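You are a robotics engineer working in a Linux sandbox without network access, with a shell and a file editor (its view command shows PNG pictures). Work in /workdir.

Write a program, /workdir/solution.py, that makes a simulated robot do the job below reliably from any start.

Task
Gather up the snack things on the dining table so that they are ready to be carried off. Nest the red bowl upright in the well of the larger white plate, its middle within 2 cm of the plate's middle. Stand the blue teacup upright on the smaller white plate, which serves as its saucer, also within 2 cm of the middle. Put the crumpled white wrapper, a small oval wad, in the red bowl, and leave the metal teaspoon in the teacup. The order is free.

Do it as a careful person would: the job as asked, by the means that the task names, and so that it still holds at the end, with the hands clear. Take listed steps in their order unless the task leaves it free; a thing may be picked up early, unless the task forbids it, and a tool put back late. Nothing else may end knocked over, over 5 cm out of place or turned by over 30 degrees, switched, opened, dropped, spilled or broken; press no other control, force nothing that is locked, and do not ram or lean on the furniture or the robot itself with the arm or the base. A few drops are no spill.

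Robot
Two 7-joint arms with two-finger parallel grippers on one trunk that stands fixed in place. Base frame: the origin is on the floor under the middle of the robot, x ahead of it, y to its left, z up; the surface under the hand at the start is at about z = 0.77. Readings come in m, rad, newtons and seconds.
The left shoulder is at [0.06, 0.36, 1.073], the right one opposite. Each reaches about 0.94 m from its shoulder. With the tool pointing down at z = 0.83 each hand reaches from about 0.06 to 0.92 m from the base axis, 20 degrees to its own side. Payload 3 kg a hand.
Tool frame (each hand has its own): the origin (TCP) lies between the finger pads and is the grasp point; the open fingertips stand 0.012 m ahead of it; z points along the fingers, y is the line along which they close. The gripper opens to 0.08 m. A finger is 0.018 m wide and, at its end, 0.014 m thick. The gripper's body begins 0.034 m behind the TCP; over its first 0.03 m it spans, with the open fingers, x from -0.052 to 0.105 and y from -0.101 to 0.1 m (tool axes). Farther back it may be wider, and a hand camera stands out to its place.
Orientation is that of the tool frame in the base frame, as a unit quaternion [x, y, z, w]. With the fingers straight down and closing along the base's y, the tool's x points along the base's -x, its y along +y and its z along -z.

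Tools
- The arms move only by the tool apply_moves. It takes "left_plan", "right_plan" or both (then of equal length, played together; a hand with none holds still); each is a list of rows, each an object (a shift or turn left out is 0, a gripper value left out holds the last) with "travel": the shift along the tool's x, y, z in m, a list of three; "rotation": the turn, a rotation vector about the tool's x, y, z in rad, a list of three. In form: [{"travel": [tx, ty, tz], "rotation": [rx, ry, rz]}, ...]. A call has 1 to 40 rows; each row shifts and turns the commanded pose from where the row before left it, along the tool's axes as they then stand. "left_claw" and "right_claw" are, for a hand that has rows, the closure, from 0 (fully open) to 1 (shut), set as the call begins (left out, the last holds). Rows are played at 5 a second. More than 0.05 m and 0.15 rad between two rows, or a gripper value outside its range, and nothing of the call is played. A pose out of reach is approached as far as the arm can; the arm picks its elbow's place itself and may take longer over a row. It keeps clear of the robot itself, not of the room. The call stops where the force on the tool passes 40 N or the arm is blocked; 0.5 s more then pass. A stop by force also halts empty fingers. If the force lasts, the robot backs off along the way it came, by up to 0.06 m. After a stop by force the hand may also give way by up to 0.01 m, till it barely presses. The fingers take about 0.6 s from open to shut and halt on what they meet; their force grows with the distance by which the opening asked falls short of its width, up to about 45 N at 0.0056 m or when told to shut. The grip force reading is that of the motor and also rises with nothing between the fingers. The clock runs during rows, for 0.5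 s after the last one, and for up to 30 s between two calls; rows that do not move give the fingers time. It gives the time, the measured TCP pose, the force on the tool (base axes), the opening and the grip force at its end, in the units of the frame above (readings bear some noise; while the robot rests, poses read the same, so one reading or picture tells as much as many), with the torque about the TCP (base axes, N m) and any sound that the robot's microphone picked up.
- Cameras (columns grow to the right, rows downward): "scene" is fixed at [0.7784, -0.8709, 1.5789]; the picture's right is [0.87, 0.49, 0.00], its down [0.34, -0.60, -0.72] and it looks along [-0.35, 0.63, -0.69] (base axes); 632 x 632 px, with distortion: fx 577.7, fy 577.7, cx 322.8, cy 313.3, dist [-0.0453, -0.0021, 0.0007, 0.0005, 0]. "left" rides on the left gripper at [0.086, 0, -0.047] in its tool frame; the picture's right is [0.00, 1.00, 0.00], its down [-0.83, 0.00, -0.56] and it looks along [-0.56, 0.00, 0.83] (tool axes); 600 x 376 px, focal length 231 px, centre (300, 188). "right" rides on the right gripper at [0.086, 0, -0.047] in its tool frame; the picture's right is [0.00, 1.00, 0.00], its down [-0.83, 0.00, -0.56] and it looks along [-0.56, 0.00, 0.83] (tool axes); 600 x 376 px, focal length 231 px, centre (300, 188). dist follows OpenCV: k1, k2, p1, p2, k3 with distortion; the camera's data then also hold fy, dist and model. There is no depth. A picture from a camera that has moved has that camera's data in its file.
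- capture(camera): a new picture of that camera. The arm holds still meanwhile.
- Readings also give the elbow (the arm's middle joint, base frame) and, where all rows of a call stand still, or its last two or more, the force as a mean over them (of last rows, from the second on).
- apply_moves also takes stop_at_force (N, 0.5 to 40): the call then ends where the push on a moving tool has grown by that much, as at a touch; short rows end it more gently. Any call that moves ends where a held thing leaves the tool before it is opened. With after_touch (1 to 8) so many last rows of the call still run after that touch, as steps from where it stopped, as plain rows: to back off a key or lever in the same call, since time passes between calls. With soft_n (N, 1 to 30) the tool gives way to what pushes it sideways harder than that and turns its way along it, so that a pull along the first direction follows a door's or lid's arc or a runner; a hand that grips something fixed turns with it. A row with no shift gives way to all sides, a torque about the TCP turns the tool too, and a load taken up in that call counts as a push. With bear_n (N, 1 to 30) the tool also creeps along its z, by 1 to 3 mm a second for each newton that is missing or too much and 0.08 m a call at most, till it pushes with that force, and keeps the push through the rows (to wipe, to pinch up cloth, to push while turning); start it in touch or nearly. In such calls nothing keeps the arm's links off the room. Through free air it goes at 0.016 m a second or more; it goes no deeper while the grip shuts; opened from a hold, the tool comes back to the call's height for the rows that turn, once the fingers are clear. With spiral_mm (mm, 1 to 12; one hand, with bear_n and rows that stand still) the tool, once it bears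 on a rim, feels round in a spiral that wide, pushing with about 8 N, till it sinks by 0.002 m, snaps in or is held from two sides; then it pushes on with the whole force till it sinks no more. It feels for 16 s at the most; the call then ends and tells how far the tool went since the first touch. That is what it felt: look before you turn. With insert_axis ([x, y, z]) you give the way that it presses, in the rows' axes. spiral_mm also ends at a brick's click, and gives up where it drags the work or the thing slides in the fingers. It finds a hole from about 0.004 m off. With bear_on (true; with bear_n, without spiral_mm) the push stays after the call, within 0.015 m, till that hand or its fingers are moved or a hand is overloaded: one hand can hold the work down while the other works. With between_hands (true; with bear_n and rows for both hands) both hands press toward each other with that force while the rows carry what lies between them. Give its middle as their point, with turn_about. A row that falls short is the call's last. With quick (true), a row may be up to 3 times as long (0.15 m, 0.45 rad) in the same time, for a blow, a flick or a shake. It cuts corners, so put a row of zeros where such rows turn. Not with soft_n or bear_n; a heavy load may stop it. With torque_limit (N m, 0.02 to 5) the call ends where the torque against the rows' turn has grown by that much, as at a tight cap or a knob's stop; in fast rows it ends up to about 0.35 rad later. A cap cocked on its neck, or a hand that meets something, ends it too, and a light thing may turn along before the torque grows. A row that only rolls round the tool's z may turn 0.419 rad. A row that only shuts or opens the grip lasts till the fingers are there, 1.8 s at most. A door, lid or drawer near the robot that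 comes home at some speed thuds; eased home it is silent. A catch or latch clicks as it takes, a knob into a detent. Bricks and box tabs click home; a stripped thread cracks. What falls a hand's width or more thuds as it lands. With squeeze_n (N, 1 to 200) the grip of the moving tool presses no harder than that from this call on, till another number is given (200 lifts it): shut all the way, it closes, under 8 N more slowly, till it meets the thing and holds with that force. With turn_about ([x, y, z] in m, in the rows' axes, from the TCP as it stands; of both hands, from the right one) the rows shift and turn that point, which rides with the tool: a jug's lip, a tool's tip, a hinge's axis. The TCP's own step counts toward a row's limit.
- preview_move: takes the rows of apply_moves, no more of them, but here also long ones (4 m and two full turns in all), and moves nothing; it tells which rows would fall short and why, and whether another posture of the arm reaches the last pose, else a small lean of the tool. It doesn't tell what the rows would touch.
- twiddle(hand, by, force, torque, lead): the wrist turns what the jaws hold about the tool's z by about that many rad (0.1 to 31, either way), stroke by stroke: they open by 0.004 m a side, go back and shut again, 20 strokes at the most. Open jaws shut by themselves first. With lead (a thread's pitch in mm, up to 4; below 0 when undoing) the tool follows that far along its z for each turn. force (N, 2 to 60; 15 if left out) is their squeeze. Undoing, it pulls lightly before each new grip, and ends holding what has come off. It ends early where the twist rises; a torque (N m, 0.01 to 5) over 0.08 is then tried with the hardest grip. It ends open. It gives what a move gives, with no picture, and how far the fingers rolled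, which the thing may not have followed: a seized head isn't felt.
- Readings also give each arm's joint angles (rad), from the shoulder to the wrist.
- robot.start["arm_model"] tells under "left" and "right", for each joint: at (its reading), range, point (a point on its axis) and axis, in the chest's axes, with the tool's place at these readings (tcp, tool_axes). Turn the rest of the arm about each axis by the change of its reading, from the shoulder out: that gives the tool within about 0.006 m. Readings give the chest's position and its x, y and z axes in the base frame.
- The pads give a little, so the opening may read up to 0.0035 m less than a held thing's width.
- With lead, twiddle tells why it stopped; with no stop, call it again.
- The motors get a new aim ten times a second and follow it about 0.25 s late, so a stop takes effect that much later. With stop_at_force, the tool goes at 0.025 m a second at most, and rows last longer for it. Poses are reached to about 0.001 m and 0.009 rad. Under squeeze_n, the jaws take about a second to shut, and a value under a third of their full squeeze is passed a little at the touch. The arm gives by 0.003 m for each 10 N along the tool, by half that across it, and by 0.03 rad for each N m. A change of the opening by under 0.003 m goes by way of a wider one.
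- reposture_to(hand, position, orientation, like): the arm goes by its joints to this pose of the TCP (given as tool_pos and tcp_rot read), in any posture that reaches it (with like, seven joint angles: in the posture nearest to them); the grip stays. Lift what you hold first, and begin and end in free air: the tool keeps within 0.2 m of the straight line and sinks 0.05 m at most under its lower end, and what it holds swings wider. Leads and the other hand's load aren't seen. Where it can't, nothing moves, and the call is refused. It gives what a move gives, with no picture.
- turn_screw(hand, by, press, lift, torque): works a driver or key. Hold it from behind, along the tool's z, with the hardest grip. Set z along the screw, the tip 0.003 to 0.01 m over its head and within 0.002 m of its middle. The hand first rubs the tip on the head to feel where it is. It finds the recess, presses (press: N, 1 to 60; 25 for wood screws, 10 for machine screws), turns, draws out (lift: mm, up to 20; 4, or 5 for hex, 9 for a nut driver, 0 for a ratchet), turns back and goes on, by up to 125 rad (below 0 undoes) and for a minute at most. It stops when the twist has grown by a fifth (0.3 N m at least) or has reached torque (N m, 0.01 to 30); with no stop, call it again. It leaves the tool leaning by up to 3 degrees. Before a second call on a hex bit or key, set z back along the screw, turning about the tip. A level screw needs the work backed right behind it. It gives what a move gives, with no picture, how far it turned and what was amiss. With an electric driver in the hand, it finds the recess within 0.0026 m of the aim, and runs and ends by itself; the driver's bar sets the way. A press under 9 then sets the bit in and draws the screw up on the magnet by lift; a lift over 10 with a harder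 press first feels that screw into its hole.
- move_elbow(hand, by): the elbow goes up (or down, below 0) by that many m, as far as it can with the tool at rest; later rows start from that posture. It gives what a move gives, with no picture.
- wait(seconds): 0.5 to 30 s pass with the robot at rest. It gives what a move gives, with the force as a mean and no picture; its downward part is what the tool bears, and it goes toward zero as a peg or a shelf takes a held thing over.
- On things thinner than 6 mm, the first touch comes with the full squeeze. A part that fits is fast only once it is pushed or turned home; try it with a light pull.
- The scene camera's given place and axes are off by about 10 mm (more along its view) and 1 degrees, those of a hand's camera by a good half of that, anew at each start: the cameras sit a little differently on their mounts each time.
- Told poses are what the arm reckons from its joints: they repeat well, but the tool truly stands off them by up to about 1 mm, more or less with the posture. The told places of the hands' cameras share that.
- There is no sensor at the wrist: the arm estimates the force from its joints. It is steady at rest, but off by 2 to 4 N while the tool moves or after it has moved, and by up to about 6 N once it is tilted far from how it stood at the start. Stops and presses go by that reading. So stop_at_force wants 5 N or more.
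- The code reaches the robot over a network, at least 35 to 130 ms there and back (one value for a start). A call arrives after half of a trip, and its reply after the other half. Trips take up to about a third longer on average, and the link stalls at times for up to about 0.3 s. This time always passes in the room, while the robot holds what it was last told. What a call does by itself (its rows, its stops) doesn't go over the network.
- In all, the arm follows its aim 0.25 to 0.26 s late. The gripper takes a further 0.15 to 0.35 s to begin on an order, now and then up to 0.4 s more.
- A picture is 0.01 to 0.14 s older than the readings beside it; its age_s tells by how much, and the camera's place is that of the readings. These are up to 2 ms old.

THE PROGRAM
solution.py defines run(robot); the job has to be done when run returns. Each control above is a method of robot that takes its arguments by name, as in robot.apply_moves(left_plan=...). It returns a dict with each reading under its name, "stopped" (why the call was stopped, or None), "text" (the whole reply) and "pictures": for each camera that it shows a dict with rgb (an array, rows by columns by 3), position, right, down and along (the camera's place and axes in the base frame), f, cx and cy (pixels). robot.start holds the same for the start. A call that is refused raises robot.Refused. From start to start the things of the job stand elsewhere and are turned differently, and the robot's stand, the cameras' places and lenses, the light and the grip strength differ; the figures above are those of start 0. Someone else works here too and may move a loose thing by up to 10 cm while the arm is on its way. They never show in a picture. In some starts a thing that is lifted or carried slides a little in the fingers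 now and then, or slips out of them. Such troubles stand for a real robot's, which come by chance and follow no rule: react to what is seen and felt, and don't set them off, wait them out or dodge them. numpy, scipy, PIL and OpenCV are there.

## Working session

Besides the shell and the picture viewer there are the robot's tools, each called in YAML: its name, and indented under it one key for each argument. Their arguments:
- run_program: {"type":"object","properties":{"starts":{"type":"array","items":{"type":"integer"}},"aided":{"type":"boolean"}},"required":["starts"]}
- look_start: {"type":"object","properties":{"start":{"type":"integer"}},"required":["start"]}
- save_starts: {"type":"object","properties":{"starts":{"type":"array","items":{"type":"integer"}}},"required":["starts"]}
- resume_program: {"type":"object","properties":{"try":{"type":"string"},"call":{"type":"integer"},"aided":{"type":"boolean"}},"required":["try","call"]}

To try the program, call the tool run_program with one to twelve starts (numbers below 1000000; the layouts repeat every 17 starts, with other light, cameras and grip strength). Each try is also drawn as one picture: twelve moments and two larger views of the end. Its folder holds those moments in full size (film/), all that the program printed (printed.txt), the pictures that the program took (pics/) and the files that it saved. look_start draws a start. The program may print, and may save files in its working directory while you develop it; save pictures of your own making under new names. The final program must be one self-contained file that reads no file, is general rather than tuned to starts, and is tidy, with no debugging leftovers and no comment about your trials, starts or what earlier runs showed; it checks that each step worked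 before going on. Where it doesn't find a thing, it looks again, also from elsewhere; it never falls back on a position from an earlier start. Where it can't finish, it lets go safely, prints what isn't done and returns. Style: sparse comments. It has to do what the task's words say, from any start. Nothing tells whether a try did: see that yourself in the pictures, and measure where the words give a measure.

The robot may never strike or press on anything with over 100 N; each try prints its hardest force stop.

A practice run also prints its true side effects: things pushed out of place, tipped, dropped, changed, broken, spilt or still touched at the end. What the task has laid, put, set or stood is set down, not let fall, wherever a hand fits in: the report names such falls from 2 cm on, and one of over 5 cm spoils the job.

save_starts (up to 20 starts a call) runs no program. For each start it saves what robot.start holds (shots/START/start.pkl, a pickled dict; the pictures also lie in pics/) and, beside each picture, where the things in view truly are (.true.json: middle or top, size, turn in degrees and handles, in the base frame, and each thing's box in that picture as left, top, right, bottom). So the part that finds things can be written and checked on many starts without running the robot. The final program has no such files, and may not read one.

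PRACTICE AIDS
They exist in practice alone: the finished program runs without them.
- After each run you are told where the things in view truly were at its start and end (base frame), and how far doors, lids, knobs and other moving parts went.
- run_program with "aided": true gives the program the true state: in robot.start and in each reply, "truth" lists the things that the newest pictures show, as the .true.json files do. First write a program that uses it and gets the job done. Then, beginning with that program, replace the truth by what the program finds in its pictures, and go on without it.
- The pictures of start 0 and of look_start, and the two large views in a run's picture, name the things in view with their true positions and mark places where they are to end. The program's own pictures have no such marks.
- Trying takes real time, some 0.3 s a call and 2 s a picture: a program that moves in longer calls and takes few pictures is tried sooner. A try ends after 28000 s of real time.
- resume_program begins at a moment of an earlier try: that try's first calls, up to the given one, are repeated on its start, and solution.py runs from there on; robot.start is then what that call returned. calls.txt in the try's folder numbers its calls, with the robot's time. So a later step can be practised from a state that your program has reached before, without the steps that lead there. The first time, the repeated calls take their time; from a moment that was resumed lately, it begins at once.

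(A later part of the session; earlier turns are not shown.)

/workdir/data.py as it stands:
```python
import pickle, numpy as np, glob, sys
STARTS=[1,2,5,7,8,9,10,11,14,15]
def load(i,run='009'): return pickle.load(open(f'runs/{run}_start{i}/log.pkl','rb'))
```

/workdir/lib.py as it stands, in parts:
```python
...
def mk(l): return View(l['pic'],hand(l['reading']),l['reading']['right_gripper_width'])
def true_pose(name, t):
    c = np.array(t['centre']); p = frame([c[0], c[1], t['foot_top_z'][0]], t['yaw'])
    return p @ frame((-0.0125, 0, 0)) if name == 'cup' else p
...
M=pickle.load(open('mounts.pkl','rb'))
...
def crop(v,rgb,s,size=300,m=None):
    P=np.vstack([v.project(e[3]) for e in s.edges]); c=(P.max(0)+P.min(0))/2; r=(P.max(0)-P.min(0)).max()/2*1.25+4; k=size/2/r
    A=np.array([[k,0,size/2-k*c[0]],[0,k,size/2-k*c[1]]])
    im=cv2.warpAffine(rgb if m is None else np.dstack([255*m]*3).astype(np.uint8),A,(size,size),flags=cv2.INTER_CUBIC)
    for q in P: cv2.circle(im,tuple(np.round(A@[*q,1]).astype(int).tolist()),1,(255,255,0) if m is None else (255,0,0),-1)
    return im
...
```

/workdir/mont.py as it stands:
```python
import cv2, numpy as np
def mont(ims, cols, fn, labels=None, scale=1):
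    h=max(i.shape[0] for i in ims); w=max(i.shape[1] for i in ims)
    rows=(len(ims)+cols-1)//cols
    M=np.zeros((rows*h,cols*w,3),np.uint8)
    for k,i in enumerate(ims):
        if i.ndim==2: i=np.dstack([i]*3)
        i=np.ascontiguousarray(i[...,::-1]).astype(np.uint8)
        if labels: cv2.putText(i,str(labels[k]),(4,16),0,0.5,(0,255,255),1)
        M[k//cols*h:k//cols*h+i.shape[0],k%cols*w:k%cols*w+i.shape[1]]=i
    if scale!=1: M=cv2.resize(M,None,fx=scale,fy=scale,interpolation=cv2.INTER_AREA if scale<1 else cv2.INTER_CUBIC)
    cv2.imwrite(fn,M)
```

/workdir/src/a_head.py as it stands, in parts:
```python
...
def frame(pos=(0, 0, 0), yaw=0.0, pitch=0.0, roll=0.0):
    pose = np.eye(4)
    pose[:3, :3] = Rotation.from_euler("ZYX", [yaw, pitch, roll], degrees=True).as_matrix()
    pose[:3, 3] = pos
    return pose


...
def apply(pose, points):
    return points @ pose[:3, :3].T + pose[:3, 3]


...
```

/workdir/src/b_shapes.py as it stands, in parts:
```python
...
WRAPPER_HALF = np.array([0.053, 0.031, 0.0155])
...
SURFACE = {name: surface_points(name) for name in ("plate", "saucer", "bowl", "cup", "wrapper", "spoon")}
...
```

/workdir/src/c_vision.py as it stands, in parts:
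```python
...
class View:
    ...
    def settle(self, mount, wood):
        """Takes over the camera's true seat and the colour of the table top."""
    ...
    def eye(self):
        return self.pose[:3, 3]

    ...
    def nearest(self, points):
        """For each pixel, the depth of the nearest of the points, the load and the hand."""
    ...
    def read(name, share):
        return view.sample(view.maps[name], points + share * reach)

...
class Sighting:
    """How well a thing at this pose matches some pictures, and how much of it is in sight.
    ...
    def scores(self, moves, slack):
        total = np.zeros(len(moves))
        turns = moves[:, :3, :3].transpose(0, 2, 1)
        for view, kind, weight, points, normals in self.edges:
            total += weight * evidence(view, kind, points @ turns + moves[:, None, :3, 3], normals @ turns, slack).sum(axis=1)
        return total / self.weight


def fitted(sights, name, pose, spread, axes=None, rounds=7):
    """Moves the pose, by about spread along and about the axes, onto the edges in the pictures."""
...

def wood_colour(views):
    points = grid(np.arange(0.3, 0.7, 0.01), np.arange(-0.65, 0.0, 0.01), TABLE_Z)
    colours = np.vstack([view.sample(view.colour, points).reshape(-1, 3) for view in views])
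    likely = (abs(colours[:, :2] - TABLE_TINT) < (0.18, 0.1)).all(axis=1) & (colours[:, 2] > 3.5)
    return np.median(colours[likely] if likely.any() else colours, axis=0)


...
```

View /workdir/v/a.png

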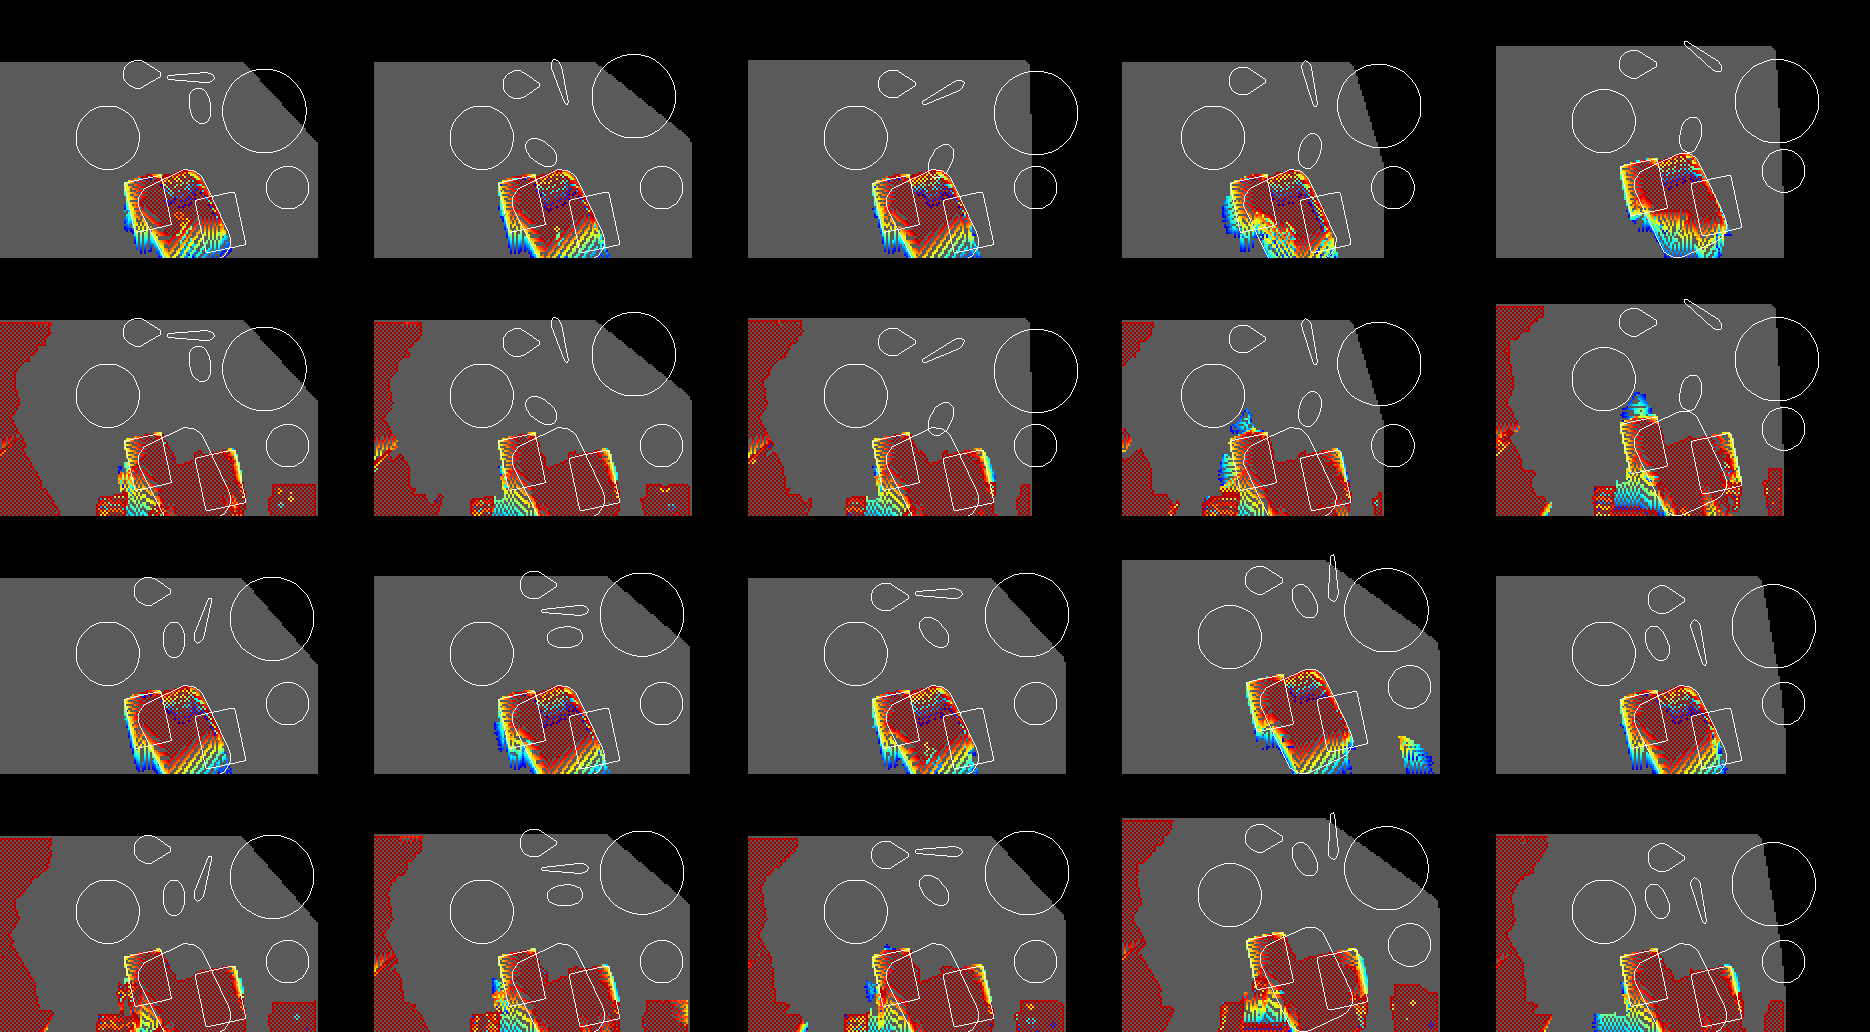

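```bash
cd /workdir; python - <<'E'
s=open('src/c_vision.py').read()
a=s.index('def wood_colour')
s=s[:a]+'''def nested(sights, name, holder):
    """The best match of the wrapper in the bowl, or of the spoon leaning in the cup."""
    if name == "spoon":
        rests = [frame(yaw=yaw) @ frame((0.021, 0, 0.015), 0, 45) @ frame((-0.07, 0, -0.012)) for yaw in range(0, 360, 6)]
    else:
        rests = [frame((0, 0, 0.034), yaw, pitch) @ frame((0, 0, -WRAPPER_HALF[2])) for yaw in range(0, 180, 15) for pitch in (-30, 0, 30)]
    rough = [Sighting(sights, name, frame(holder[:3, 3]) @ rest) for rest in rests]
    rough.sort(key=lambda sighting: -sighting.scores(np.eye(4)[None], 0.003)[0])
    found = [fitted(sights, name, sighting.pose, [0.005, 0.005, 0.003, 0.1, 0.1, 0.1], rounds=8) for sighting in rough[:5]]
    return max(found, key=lambda sighting: sighting.score)


'''+s[a:]
open('src/c_vision.py','w').write(s)
E
cat > nest.py <<'E'
exec(open('lib.py').read())
ims=[];lab=[]
for n,h in (('wrapper','bowl'),('spoon','cup')):
  for i in STARTS:
    L=[l for l in load(i) if l['cam']=='right']; out=[]
    for k,l in enumerate(L):
        if h not in l['truth'] or l['reading']['right_grasp_force']>3 or l['reading']['right_tool_pos'][2]<0.92: continue
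        T=true_pose(h,l['truth'][h])
        if T[2,3]<0.773 and i!=14: continue
        v=mk(l); v.settle(*M[i]); ray=T[:3,3]-v.eye
        if np.hypot(*ray[:2])>0.5*abs(ray[2]) or k<6: continue
        S=[(v,v.nearest(apply(T,SURFACE[h])))]; t0=time.time(); s=nested(S,n,T); t=l['truth'][n]
        inside=np.hypot(*(np.array(t['centre'])-T[:3,3])[:2])<0.05
        out.append('%s%.2f/%.1f'%('IN ' if inside else 'no ',s.score,s.shown)+(' d%s'%((apply(s.pose,SURFACE[n]).mean(0)-t['centre'])*1000).round() if inside else ''))
        if inside and l['tag']==n: ims.append(crop(v,l['pic']['rgb'],s,200)); lab.append('%d %.2f'%(i,s.score))
    print(n,i,' | '.join(out),round(time.time()-t0,1))
mont(ims,10,'v/a.png',lab)
E
python nest.py
```

```text
wrapper 1 no 0.06/0.9 | IN 0.42/0.9 d[ 2.  2. -7.] 0.2
wrapper 2 no 0.07/0.9 | IN 0.60/1.0 d[-0.  1. -2.] 0.3
wrapper 5 no 0.06/0.8 | IN 0.58/0.7 d[ -7.  -1. -12.] 0.3
wrapper 7 no 0.06/0.8 | IN 0.50/0.8 d[-5.  8. -6.] 0.3
wrapper 8 no 0.07/0.9 | IN 0.66/0.8 d[ 3. -1. -5.] 0.2
wrapper 9 no 0.07/0.8 | IN 0.60/0.8 d[-1. -2. -9.] 0.2
wrapper 10 no 0.08/0.9 | IN 0.59/0.8 d[ -3.   0. -12.] 0.2
wrapper 11 no 0.06/0.9 | IN 0.65/0.8 d[ 5. 10. -4.] 0.3
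wrapper 14 no 0.07/0.8 | IN 0.60/0.9 d[ 5. -1. -6.] 0.3
wrapper 15 no 0.07/0.9 | IN 0.49/0.8 d[ 4.  1. -6.] 0.2
spoon 1 no 0.18/1.0 | IN 0.41/1.0 d[0. 4. 1.] 0.3
spoon 2 no 0.17/1.0 | IN 0.52/1.0 d[-1. -2.  4.] 0.3
spoon 5 no 0.15/1.0 | IN 0.48/1.0 d[0. 1. 6.] 0.3
spoon 7 no 0.19/1.0 | IN 0.49/1.0 d[-1.  1.  3.] 0.3
spoon 8 no 0.17/1.0 | IN 0.44/1.0 d[-0. -1.  6.] 0.3
spoon 9 no 0.16/1.0 | IN 0.42/1.0 d[ 2. -1.  3.] 0.3
spoon 10 no 0.16/1.0 | IN 0.51/1.0 d[-1. -2.  2.] 0.3
spoon 11 no 0.19/1.0 | no 0.18/1.0 | IN 0.50/1.0 d[-1. -2.  7.] 0.3
spoon 14 no 0.14/1.0 | no 0.17/1.0 | IN 0.47/1.0 d[-0. -0.  4.] 0.3
spoon 15 no 0.14/1.0 | IN 0.46/1.0 d[ 1. -0.  3.] 0.3
```

View /workdir/v/a.png

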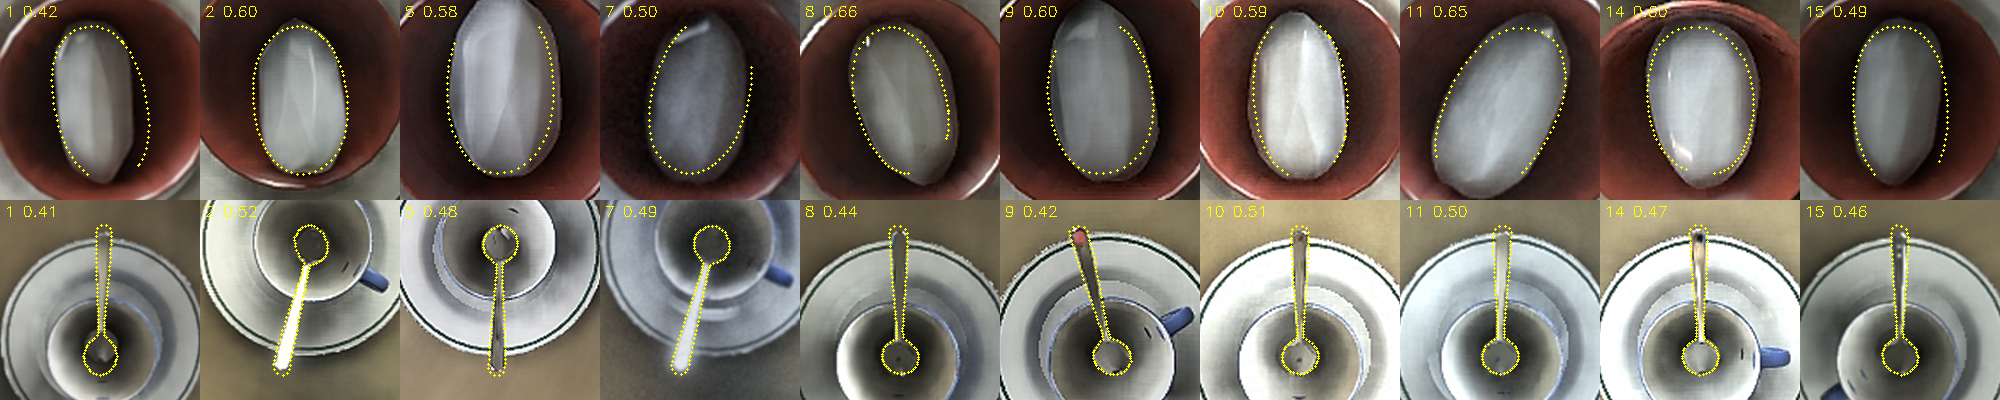

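```bash
cd /workdir/src && wc -l *.py && cat a_head.py b_shapes.py d_arm.py
```

```text
  105 a_head.py
   92 b_shapes.py
  421 c_vision.py
   62 d_arm.py
   79 dev1.py
  105 e_plan.py
  148 f_job.py
   23 spy.py
   30 t1.py
 1065 total
"""Bowl onto the dinner plate, cup onto the saucer, wrapper into the bowl, spoon into the cup."""
import itertools

import cv2
import numpy as np
from scipy import ndimage
from scipy.optimize import least_squares
from scipy.spatial import cKDTree
from scipy.spatial.transform import Rotation

TABLE_Z = 0.77
SHOULDER = np.array([0.06, -0.36, 1.073])
DOWN = np.diag([-1.0, 1.0, -1.0])
CAMERA = np.array([0.086, 0.0, -0.047])
CAMERA_AXIS = np.array([-0.563, 0.0, 0.8265])
FULL_OPEN = 0.08


class Setback(Exception):
    """A step did not go as planned."""


# ---------------------------------------------------------------- frames

def frame(pos=(0, 0, 0), yaw=0.0, pitch=0.0, roll=0.0):
    pose = np.eye(4)
    pose[:3, :3] = Rotation.from_euler("ZYX", [yaw, pitch, roll], degrees=True).as_matrix()
    pose[:3, 3] = pos
    return pose


def tool(pos, yaw=0.0, pitch=0.0, roll=0.0):
    """Pose of a hand that points down; a positive pitch raises its camera side."""
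    pose = frame(pos, yaw, pitch, roll)
    pose[:3, :3] = pose[:3, :3] @ DOWN
    return pose


def apply(pose, points):
    return points @ pose[:3, :3].T + pose[:3, 3]


def shifted(pose, shift):
    pose = pose.copy()
    pose[:3, 3] += shift
    return pose


def raised(pose, height):
    return shifted(pose, (0, 0, height))


def backed(pose, distance):
    return shifted(pose, -distance * pose[:3, 2])


def tilt(pose):
    return np.degrees(np.arccos(min(1.0, abs(pose[2, 2]))))


def heading(pose):
    return np.degrees(np.arctan2(pose[1, 0], pose[0, 0]))


def apart(a, b):
    return np.hypot(*(a[:2, 3] - b[:2, 3]))


def wrist_middle(pos):
    """The yaw at which the last joint is in the middle of its range."""
    return np.degrees(np.arctan2(pos[1] - SHOULDER[1], pos[0] - SHOULDER[0])) + 45


def coordinates(pose):
    yaw, pitch, roll = Rotation.from_matrix(pose[:3, :3] @ DOWN).as_euler("ZYX", degrees=True)
    middle = wrist_middle(pose[:3, 3])
    return np.r_[pose[:3, 3], (yaw - middle + 180) % 360 - 180 + middle, pitch, roll]


def between(start, end, step, turn, ease=False):
    """Poses from just after start to end, at most step metres and turn degrees apart."""
    a, b = coordinates(start), coordinates(end)
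    turning = np.hypot(b[3] - a[3], np.hypot(*(b - a)[4:])) + 0.5 * min(abs(b[3] - a[3]), np.hypot(*(b - a)[4:]))
    count = max(np.linalg.norm((b - a)[:3]) / step, turning / turn, 1e-6)
    count = int(np.ceil(count * (1.5 if ease else 1)))
    share = np.arange(1, count + 1) / count
    if ease:
        share = share * share * (3 - 2 * share)
    return [tool(c[:3], *c[3:]) for c in a + share[:, None] * (b - a)]


def along(poses, step, turn, ease=False):
    return [p for a, b in zip(poses, poses[1:]) for p in between(a, b, step, turn, ease)]


def strain(pose):
    """Cost of a hand pose that folds, stretches, twists or tilts the arm."""
    axis = pose[:3, 2]
    arm = pose[:3, 3] - 0.207 * axis - SHOULDER
    reach = np.hypot(np.linalg.norm(np.cross(arm, axis)) - 0.088, arm @ axis)
    twist = abs(coordinates(pose)[3] - wrist_middle(pose[:3, 3]))
    return (max(0, 0.24 - reach) / 0.02 + max(0, reach - 0.66) / 0.02
            + max(0, twist - 125) / 12 + (tilt(pose) / 45) ** 2)


# ---------------------------------------------------------------- shapes
# A thing's frame has its origin under its middle, z up, x toward the cup's handle or the spoon's bowl.

PROFILE = {  # (radius, height) from the middle out to the rim
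    "plate": [(0, 0.008), (0.070, 0.008), (0.090, 0.018), (0.125, 0.024)],
    "saucer": [(0, 0.008), (0.052, 0.008), (0.068, 0.015), (0.095, 0.020)],
    "bowl": [(0, 0.002), (0.030, 0.002), (0.046, 0.018), (0.054, 0.031), (0.059, 0.046), (0.0635, 0.063)],
    "cup": [(0, 0.002), (0.021, 0.002), (0.0315, 0.018), (0.037, 0.032), (0.040, 0.046), (0.0415, 0.062)],
}
WELL_HEIGHT = 0.008
WRAPPER_HALF = np.array([0.053, 0.031, 0.0155])
SPOON_X = [-0.070, -0.067, -0.050, -0.030, -0.010, 0.012, 0.022, 0.027, 0.034, 0.045, 0.056, 0.065, 0.070]
SPOON_HALF_WIDTH = [0.002, 0.0052, 0.0052, 0.0045, 0.0033, 0.0022, 0.0025, 0.007, 0.012, 0.0143, 0.013, 0.008, 0.001]
SPOON_TOP = [0.003, 0.003, 0.002, 0.005, 0.009, 0.012, 0.012, 0.012, 0.012, 0.012, 0.012, 0.012, 0.012]
SPOON_UNDER = [0.001, 0.001, 0.000, 0.003, 0.007, 0.010, 0.010, 0.007, 0.003, 0.000, 0.002, 0.007, 0.011]


def circle(radius, height, count):
    angle = np.linspace(0, 2 * np.pi, count, endpoint=False)
    return np.c_[radius * np.cos(angle), radius * np.sin(angle), np.full(count, height)]


def resampled(line, step):
    line = np.asarray(line, float)
    run_length = np.r_[0, np.cumsum(np.linalg.norm(np.diff(line, axis=0), axis=1))]
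    marks = np.linspace(0, run_length[-1], int(run_length[-1] / step) + 2)
    return np.column_stack([np.interp(marks, run_length, column) for column in line.T])


def wrapper_section(height, count):
    scale = np.interp(height, [0, 0.003, 0.009, 0.0155, 0.021, 0.026, 0.030], [0.6, 0.88, 1, 0.97, 0.83, 0.56, 0.2])
    ring = circle(1, height, count)
    ring[:, :2] = np.sign(ring[:, :2]) * np.abs(ring[:, :2]) ** 0.9 * WRAPPER_HALF[:2] * scale
    return ring


def surface_points(name):
    if name == "wrapper":
        return np.vstack([wrapper_section(z, 48) for z in (0, 0.003, 0.009, 0.0155, 0.021, 0.026, 0.030)])
    if name == "spoon":
        edge = resampled(np.c_[SPOON_X, SPOON_HALF_WIDTH, SPOON_TOP], 0.005)
        keel = resampled(np.c_[SPOON_X, np.zeros(len(SPOON_X)), SPOON_UNDER], 0.005)
        return np.vstack([edge, edge * (1, -1, 1), keel])
    step = 0.006 if name in ("cup", "bowl") else 0.009
    rings = [circle(r, z, int(2 * np.pi * r / step) + 1) for r, z in resampled(PROFILE[name], step)]
    if name == "cup":
        handle = resampled([(0.042, 0, 0.053), (0.060, 0, 0.056), (0.069, 0, 0.046), (0.062, 0, 0.029), (0.036, 0, 0.018)], step)
        rings += [handle + (0, side, 0) for side in (-0.005, 0.005)]
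    return np.vstack(rings)


SURFACE = {name: surface_points(name) for name in ("plate", "saucer", "bowl", "cup", "wrapper", "spoon")}

HAND_BOXES = np.array([  # low and high corner in the tool frame
    [(-0.015, -0.101, -0.055), (0.015, 0.101, -0.034)],
    [(-0.024, -0.102, -0.080), (0.024, 0.102, -0.055)],
    [(-0.032, -0.104, -0.125), (0.032, 0.104, -0.080)],
    [(-0.053, -0.020, -0.105), (-0.025, 0.020, -0.047)],
    [(0.074, -0.023, -0.080), (0.102, 0.023, -0.040)],
    [(0.100, -0.023, -0.076), (0.112, 0.023, -0.048)],
    [(0.025, -0.012, -0.120), (0.090, 0.012, -0.062)],
    [(-0.075, -0.075, -0.300), (0.075, 0.075, -0.120)],
])


def finger_boxes(opening):
    half = opening / 2
    one = np.array([[(-0.009, half, -0.008), (0.009, half + 0.014, 0.012)],
                    [(-0.010, half + 0.006, -0.021), (0.010, half + 0.021, -0.008)],
                    [(-0.011, half + 0.010, -0.034), (0.011, half + 0.027, -0.021)]])
    return np.concatenate([one, np.sort(one * (1, -1, 1), axis=1)])


def corners(boxes):
    return np.stack([boxes[:, pick, [0, 1, 2]] for pick in itertools.product((0, 1), repeat=3)], axis=1)


def box_gap(boxes, pose, points):
    """Least distance from the points to the boxes of a hand at this pose; negative inside."""
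    local = ((points - pose[:3, 3]) @ pose[:3, :3]).astype(np.float32)
    near = (local > boxes[:, 0].min(0) - 0.04).all(1) & (local < boxes[:, 1].max(0) + 0.04).all(1)
    if not near.any():
        return 0.04
    boxes = boxes.astype(np.float32)
    out = np.maximum(boxes[:, :1] - local[near], local[near] - boxes[:, 1:])
    return min(0.04, float((np.linalg.norm(np.maximum(out, 0), axis=2) + np.minimum(out.max(2), 0)).min()))


def lowest(boxes, pose):
    return apply(pose, corners(boxes))[..., 2].min()


# ---------------------------------------------------------------- arm

def plan_rows(start, poses):
    rows = []
    for pose in poses:
        step = np.linalg.inv(start) @ pose
        rows.append({"travel": step[:3, 3].tolist(),
                     "rotation": Rotation.from_matrix(step[:3, :3]).as_rotvec().tolist()})
        start = pose
    return rows


class Arm:
    def __init__(self, robot, side):
        self.robot, self.side = robot, side
        self.reading = robot.start

    @property
    def pose(self):
        pose = frame(self.reading[self.side + "_tool_pos"])
        pose[:3, :3] = Rotation.from_quat(self.reading[self.side + "_tcp_rot"]).as_matrix()
        return pose

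    @property
    def opening(self):
        return self.reading[self.side + "_gripper_width"]

    def play(self, rows, opening=None, **options):
        """Plays the rows; gives the reason if they were stopped."""
        if opening is not None:
            options[self.side + "_claw"] = float(np.clip(1 - opening / FULL_OPEN, 0, 1))
        for first in range(0, len(rows), 40):
            self.reading = self.robot.apply_moves(**{self.side + "_plan": rows[first:first + 40]}, **options)
            if self.reading["stopped"]:
                return self.reading["stopped"]
        return None

    def move(self, *poses, step=0.045, turn=8.0, ease=False, opening=None):
        path = along([self.pose, *poses], step, turn, ease)
        stopped = self.play(plan_rows(self.pose, path + path[-1:]), opening)
        if stopped:
            raise Setback(f"the move was stopped: {stopped}")
        if np.linalg.norm(self.pose[:3, 3] - poses[-1][:3, 3]) > 0.008:
            raise Setback("the arm fell short of its goal")

    def feel(self, *poses, force=7.0):
        """Moves slowly; tells whether something was touched on the way."""
        path = along([self.pose, *poses], 0.004, 2.0)
        return self.play(plan_rows(self.pose, path), stop_at_force=force)

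    def grip(self, opening, squeeze=200):
        return self.play([{"travel": [0, 0, 0]}] * 3, opening, squeeze_n=squeeze)

    def reaches(self, *poses):
        rows = plan_rows(self.pose, along([self.pose, *poses], 0.3, 50))
        try:
            reply = self.robot.preview_move(**{self.side + "_plan": rows[:40]})
        except self.robot.Refused:
            return False
        return self.side + " hand would fall short" not in reply
```

```bash
cd /workdir/src && cat e_plan.py f_job.py dev1.py
```

```text
# ---------------------------------------------------------------- planning

class Grasp:
    """Where the hand takes a thing, in the thing's frame."""

    def __init__(self, name, pose, opening, cost):
        self.name, self.pose, self.opening, self.cost = name, pose, opening, cost

    @property
    def load(self):
        return apply(np.linalg.inv(self.pose), SURFACE[self.name])


def rim_grasps(name):
    depth = 0.013
    (r0, z0), (r1, z1) = PROFILE[name][-2:]
    slope = (r1 - r0) / (z1 - z0)
    for angle, flip, pitch in itertools.product(range(0, 360, 15), (0, 180), (0, 15, -12, 30)):
        wall = frame(yaw=angle) @ frame((r1 - slope * depth, 0, z1 - depth), 90, 0, np.degrees(np.arctan(slope)))
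        yield Grasp(name, wall @ tool((0, 0, 0), flip, pitch), 0.034, abs(pitch) / 15)


def wrapper_grasps():
    for x, skew, flip, pitch in itertools.product(
            (0, 0.01, -0.01, 0.02, -0.02, 0.03, -0.03), (0, 10, -10, 20, -20), (0, 180), (0, 10, -10, 20, -17, -23, 30, 40)):
        pose = tool((x, 0, 0), flip + skew, pitch)
        pose = raised(pose, -lowest(finger_boxes(FULL_OPEN), pose))
        yield Grasp("wrapper", pose, FULL_OPEN, (x / 0.012) ** 2 + (skew / 12) ** 2 + abs(pitch) / 20)


def spoon_grasps():
    for x, (flip, pitch), opening in itertools.product(
            (-0.030, -0.038), [(180, p) for p in (25, 15, 5)] + [(0, p) for p in (-10, 0, 10, 20)], (0.03, 0.022)):
        pose = tool((0, 0, 0), flip, pitch)
        tips = apply(pose, np.array([(-0.009, 0, 0.012), (0.009, 0, 0.012)]))
        weights = np.exp(-tips[:, 2] / 0.003)
        pose = shifted(pose, (x - weights @ tips[:, 0] / weights.sum(), 0, -tips[:, 2].min()))
        yield Grasp("spoon", pose, opening, 0.5 * (flip == 0) + abs(x + 0.03) / 0.03 + (0.03 - opening) / 0.02)


def grasps(name):
    return list(wrapper_grasps() if name == "wrapper" else spoon_grasps() if name == "spoon" else rim_grasps(name))


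def resting_poses(name, holder):
    """Poses, each with a cost, in which a thing may be let go on or in its holder."""
    foot = frame(holder[:3, 3])
    for yaw in range(0, 360, 15):
        if name == "spoon":
            yield foot @ frame(yaw=yaw) @ frame((0.022, 0, 0.019), 0, 40) @ frame((-0.07, 0, -0.012)), 0.0
        elif name == "wrapper":
            for pitch, height in itertools.product((0, 12, -12, 24, -24), (0.038, 0.043, 0.049)):
                pose = foot @ frame((0, 0, height), yaw, pitch) @ frame((0, 0, -WRAPPER_HALF[2]))
                yield pose, abs(pitch) / 20 + (height - 0.038) / 0.008
        else:
            yield foot @ frame((0, 0, WELL_HEIGHT), yaw), 0.0


def crowding(gap, wanted):
    """Cost of a gap that is smaller than wanted; infinite where things touch."""
    return np.inf if gap <= 0 else 4 * max(0.0, 1 - gap / wanted) ** 2


class Obstacles:
    def __init__(self, points, table):
        self.points, self.table = points, table
        self.tree = cKDTree(points)

    def near(self, pose, radius=0.33):
        return self.points[np.linalg.norm(self.points - pose[:3, 3], axis=1) < radius]

    def body_gap(self, pose):
        return min(box_gap(HAND_BOXES, pose, self.near(backed(pose, 0.1), 0.25)), lowest(HAND_BOXES, pose) - self.table + 0.008)

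    def finger_gap(self, pose, opening):
        return box_gap(finger_boxes(opening), pose, self.near(pose, 0.11))

    def load_gap(self, pose, load):
        points = apply(pose, load)
        return min(self.tree.query(points, distance_upper_bound=0.04)[0].min(), points[:, 2].min() - self.table, 0.04)

    def path_gap(self, poses, opening, load=None):
        gap = 0.04
        for pose in along(poses, 0.015, 8):
            gap = min(gap, self.body_gap(pose), self.finger_gap(pose, opening),
                      0.04 if load is None else self.load_gap(pose, load))
            if gap <= 0:
                break
        return gap

    def route(self, start, goal, opening, load=None):
        """The lowest way over that keeps clear, or else the clearest."""
        wanted = 0.02
        wanted = min(wanted, *(self.path_gap([p, p], opening, load) - 0.003 for p in (start, goal)))
        top = max(start[2, 3], goal[2, 3])
        routes = [[goal]] + [[raised(start, z - start[2, 3]), raised(goal, z - goal[2, 3]), goal]
                             for z in top + np.array([0, 0.012, 0.025, 0.04, 0.06, 0.09, 0.13])]
        gaps = []
        for route in routes:
            gaps.append(self.path_gap([start] + route, opening, load))
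            if gaps[-1] >= max(wanted, 0.002):
                return route
        return routes[int(np.argmax(np.array(gaps) + 1e-4 * np.arange(len(gaps))))]


# ---------------------------------------------------------------- the job

HOLDER = {"cup": "saucer", "bowl": "plate", "wrapper": "bowl", "spoon": "cup"}
VESSELS = ("cup", "bowl")
HOVER = 0.085


def viewpoint(target, distance, yaw, pitch):
    pose = tool(target, yaw, pitch)
    return shifted(pose, -pose[:3, :3] @ (CAMERA + distance * CAMERA_AXIS))


class Job:
    def __init__(self, robot):
        self.robot = robot
        self.arm = Arm(robot, "right")
        self.table = TABLE_Z
        self.things = {}
        self.clutter = np.zeros((0, 3))
        self.held = None

    def obstacles(self, without=()):
        clouds = [apply(pose, SURFACE[name]) for name, pose in self.things.items() if name not in without]
        return Obstacles(np.vstack([self.clutter, *clouds]), self.table)

    def travel(self, goal, opening=None):
        if self.held:
            route = self.obstacles([self.held.name]).route(self.arm.pose, goal, self.arm.opening, self.held.load)
            self.arm.move(*route, step=0.035, turn=8, ease=True)
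        else:
            route = self.obstacles().route(self.arm.pose, goal, max(self.arm.opening, opening or 0))
            self.arm.move(*route, opening=opening)

    def ranked_grasps(self, name):
        others = self.obstacles([name])
        own = Obstacles(apply(self.things[name], SURFACE[name]), self.table - 1)
        now = coordinates(self.arm.pose)[3]
        options = [(g.cost + strain(self.things[name] @ g.pose), g) for g in grasps(name)]
        ranked = []
        for cost, grasp in sorted(options, key=lambda option: option[0]):
            if len(ranked) >= 12 and cost > sorted(c for c, _ in ranked)[11]:
                break
            pose = self.things[name] @ grasp.pose
            way = [backed(pose, d) for d in (0, 0.025, 0.055, HOVER)]
            cost += abs(coordinates(pose)[3] - now) / 400
            cost += crowding(own.finger_gap(pose, grasp.opening) - 0.002, 0.004)
            cost += crowding(own.body_gap(pose) - 0.002, 0.006)
            if np.isfinite(cost):
                cost += crowding(min(others.body_gap(p) for p in way) - 0.003, 0.025)
            if np.isfinite(cost):
                cost += crowding(min(others.finger_gap(p, grasp.opening) for p in way[:2]) - 0.001, 0.008)
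            if np.isfinite(cost):
                ranked.append((cost, grasp))
        return sorted(ranked, key=lambda option: option[0])

    def ranked_places(self, grasp, start, count=6):
        """Hand poses for letting go, best first."""
        name, holder = grasp.name, HOLDER[grasp.name]
        others = self.obstacles([name, holder])
        own = Obstacles(apply(self.things[holder], SURFACE[holder]), self.table - 1)
        opening = 0.068 if name == "wrapper" else 0.024
        options = []
        for rest, cost in resting_poses(name, self.things[holder]):
            pose = rest @ grasp.pose
            options.append((cost + strain(pose) + abs(coordinates(pose)[3] - coordinates(start)[3]) / 200, pose))
        ranked = []
        for cost, pose in sorted(options, key=lambda option: option[0]):
            if len(ranked) >= count and cost > sorted(c for c, _ in ranked)[count - 1]:
                break
            cost += crowding(own.body_gap(pose) - 0.002, 0.008) + crowding(own.finger_gap(pose, opening), 0.003)
            if np.isfinite(cost):
                cost += crowding(min(others.body_gap(p) for p in (pose, backed(pose, 0.05))) - 0.003, 0.03)
            if np.isfinite(cost):
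                ranked.append((cost, pose))
        return sorted(ranked, key=lambda option: option[0])

    def over(self, grasp, place):
        """The pose above a place at which the load just clears the holder's rim."""
        holder = HOLDER[grasp.name]
        rim = self.things[holder][2, 3] + PROFILE[holder][-1][1]
        return raised(place, rim + (0.02 if grasp.name in VESSELS else 0.035) - apply(place, grasp.load)[:, 2].min())

    def choose_grasp(self, name):
        plans = []
        for cost, grasp in self.ranked_grasps(name)[:16]:
            pose = self.things[name] @ grasp.pose
            plans += [(cost + more, grasp, pose, place) for more, place in self.ranked_places(grasp, pose, 2)[:2]]
        for cost, grasp, pose, place in sorted(plans, key=lambda plan: plan[0]):
            if self.arm.reaches(backed(pose, HOVER), pose, backed(pose, 0.04), self.over(grasp, place), place):
                return grasp
        raise Setback(f"no clear way to take the {name}")

    def pick(self, name):
        for _ in range(4):
            grasp = self.choose_grasp(name)
            planned = self.things[name]
            self.travel(backed(planned @ grasp.pose, HOVER), grasp.opening)
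            self.confirm(name)
            if np.linalg.norm((self.things[name] @ grasp.pose - planned @ grasp.pose)[:3, 3]) < 0.006:
                break
        else:
            raise Setback(f"the {name} does not stay put")
        pose = self.things[name] @ grasp.pose
        self.arm.move(backed(pose, 0.04))
        if name in VESSELS:
            if self.arm.feel(pose):
                raise Setback(f"the hand met something on its way down to the {name}")
        else:
            self.arm.feel(raised(pose, 0.006), raised(pose, -0.006), force=6)
            if abs(self.arm.pose[2, 3] - pose[2, 3]) > 0.004:
                raise Setback(f"the fingers did not meet the table beside the {name}")
            self.arm.move(raised(self.arm.pose, 0.0008))
        if name == "wrapper":
            self.arm.grip(0.03, squeeze=3)
            self.arm.grip(self.arm.opening - 0.007, squeeze=14)
        else:
            self.arm.grip(0)
        self.held = grasp
        self.arm.move(raised(self.arm.pose, 0.008), raised(backed(self.arm.pose, 0.02), 0.008), step=0.008)

    def place(self):
        grasp = self.held
        holder = HOLDER[grasp.name]
        for _ in range(4):
            places = (p for _, p in self.ranked_places(grasp, self.arm.pose))
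            pose = next((p for p in places if self.arm.reaches(self.over(grasp, p), p)), None)
            if pose is None:
                raise Setback(f"no clear way to the {holder}")
            planned = self.things[holder]
            self.travel(self.over(grasp, pose))
            self.confirm(holder)
            shift = (self.things[holder] - planned)[:3, 3]
            if np.linalg.norm(shift) < 0.008:
                break
            self.arm.move(raised(self.arm.pose, 0.04), ease=True)
        else:
            raise Setback(f"the {holder} does not stay put")
        pose = shifted(pose, shift)
        self.arm.feel(raised(pose, 0.015), raised(pose, -0.004 if grasp.name in ("cup", "bowl") else 0), force=6)
        self.let_go()

    def let_go(self):
        grasp, self.held = self.held, None
        self.things[grasp.name] = self.arm.pose @ np.linalg.inv(grasp.pose)
        self.arm.grip(0.067 if grasp.name == "wrapper" else self.arm.opening + 0.02)
        self.arm.move(backed(self.arm.pose, 0.06), step=0.015)


import pickle, time
NAMES = {'stoneware bowl': 'bowl', 'dinner plate': 'plate', 'dessert plate': 'saucer', 'teacup': 'cup', 'crumpled wrapper': 'wrapper', 'teaspoon': 'spoon'}
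class Spy:
    def __init__(s, robot):
        s.r = robot; s.start = robot.start; s.Refused = robot.Refused; s.log = []; s.tag = ''; s.truth = {}; s.last = robot.start; s.n = 0
        s.note(robot.start)
    def note(s, r):
        for t in r.get('truth', []):
            if t['name'] in NAMES: s.truth[NAMES[t['name']]] = t
    def rel(s, r, t):
        if not t: return ''
        d = Rotation.from_quat(r['right_tcp_rot']).inv().apply(np.array(t['centre']) - r['right_tool_pos'])
        return 'rel%s' % np.round(d * 1000).astype(int).tolist() if np.linalg.norm(d) < 0.08 else ''
    def __getattr__(s, k):
        def call(**kw):
            r = getattr(s.r, k)(**kw); s.n += 1
            s.note(r)
            if k == 'apply_moves':
                s.last = r
                t = s.truth.get(s.tag, {})
                print(s.n, r['time_s'], s.tag, len(kw.get('right_plan', [])), ' '.join('%s=%.2f' % (a[-5:], b) for a, b in kw.items() if 'plan' not in a), r['right_tool_pos'], 'w', r['right_gripper_width'], r['right_grasp_force'], 'F', r['right_force'], t.get('centre'), t.get('yaw'), t.get('tilt'), s.rel(r, t), (r['stopped'] or '')[:85], {a: b for a, b in r.items() if 'sound' in a or 'heard' in a} or '')
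            if k == 'preview_move' and 'short' in r['text']: print(s.n, 'preview', r['text'][:200])
            if k == 'capture':
                s.log.append(dict(tag=s.tag, cam=kw['camera'], pic=r['pictures'][kw['camera']], reading={a: b for a, b in s.last.items() if a not in ('text', 'pictures')}, truth=dict(s.truth), n=s.n))
            return r
        return call
def true_pose(name, t):
    c = np.array(t['centre']); p = frame([c[0], c[1], t['foot_top_z'][0]], t['yaw'])
    return p @ frame((-0.0125, 0, 0)) if name == 'cup' else p
def see(self):
    self.robot.capture(camera='right')
    for n, t in self.robot.truth.items():
        if self.held and self.held.name == n: continue
        p = true_pose(n, t)
        if n in self.things and apart(p, self.things[n]) > 0.004: print('   MOVED', n, self.things[n][:3, 3].round(3), p[:3, 3].round(3), t['yaw'], t['tilt'])
        self.things[n] = p
Job.confirm = lambda self, name: see(self)
def run(robot):
    robot = Spy(robot); job = Job(robot); arm = job.arm
    try:
        left = Arm(robot, 'left')
        left.move(raised(left.pose, 1.15 - left.pose[2, 3]), tool((0.34, 0.38, 1.15)))
        robot.tag = 'survey'
        for x, y, d, yaw, pitch in [(0.52, -0.50, 0.42, -60, 30), (0.50, -0.42, 0.44, 0, 5), (0.56, -0.10, 0.40, 0, 25), (0.50, -0.15, 0.38, 100, 10), (0.56, -0.28, 0.40, 180, 30), (0.5, -0.45, 0.40, 150, 2)]:
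            arm.move(viewpoint(np.array([x, y, 0.77]), d, yaw, pitch)); see(job)
        b = np.array(robot.truth['bowl']['centre']); b0 = np.array([0.66 if abs(robot.truth['saucer']['centre'][0] - 0.51) < 0.01 else 0.71, robot.truth['saucer']['centre'][1] + 0.54])
        cl = []
        for (dx, dy), (sx, sy), z0, z1, yaw, rad in [((0.103, -0.309), (0.283, 0.208), 0.856, 0.886, 25, 0.035), ((0.104, -0.202), (0.16, 0.12), 0.77, 0.858, 12, 0), ((0.049, -0.419), (0.15, 0.11), 0.77, 0.855, 12, 0)]:
            g = np.mgrid[-sx / 2:sx / 2 + 1e-6:sx / 30, -sy / 2:sy / 2 + 1e-6:sy / 22, z0:z1 + 1e-6:(z1 - z0) / 4].reshape(3, -1).T
            g = g[np.linalg.norm(np.maximum(abs(g[:, :2]) - [sx / 2 - rad, sy / 2 - rad], 0), axis=1) <= rad + 1e-5]
            cl.append(apply(frame((b0[0] + dx, b0[1] + dy, 0), yaw), g))
        job.clutter = np.vstack(cl)
        def inspect(name):
            c = job.things[name][:3, 3] + (0, 0, 0.02)
            now = coordinates(arm.pose)[3]
            vs = [viewpoint(c, 0.27, y, p) for y in range(-90, 200, 30) for p in (10, 22, 32)]
            vs.sort(key=lambda v: strain(v) + abs(coordinates(v)[3] - now) / 100 + (32 - tilt(v)) / 30)
            job.travel(next(v for v in vs if arm.reaches(v)), 0.08); see(job)
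        for name in ['cup', 'bowl', 'wrapper', 'spoon']:
            for attempt in range(3):
                robot.tag = name
                try:
                    inspect(name)
                    t = time.time(); job.pick(name); print('   grasp', coordinates(job.held.pose).round(3), coordinates(arm.pose).round(3))
                    see(job); job.place(); inspect(name)
                    print('RESULT', name, robot.truth[name], round(apart(job.things[name], job.things[HOLDER[name]]), 4))
                    break
                except Setback as e:
                    print('SETBACK', name, e)
                    see(job); robot.capture(camera='scene')
                    if 'no clear' in str(e) and not job.held: break
                    if job.held and 'left the tool' not in str(e): return
                    job.held = None
                    arm.grip(arm.opening + 0.02)
                    arm.move(backed(arm.pose, 0.05), raised(backed(arm.pose, 0.05), 0.08)); see(job)
                    if robot.truth[name]['tilt'] > 10 and name in VESSELS: return
        robot.tag = 'end'; arm.move(viewpoint(np.array([0.5, -0.3, 0.77]), 0.42, 0, 22)); see(job)
    finally:
        pickle.dump(robot.log, open('log.pkl', 'wb'))
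```

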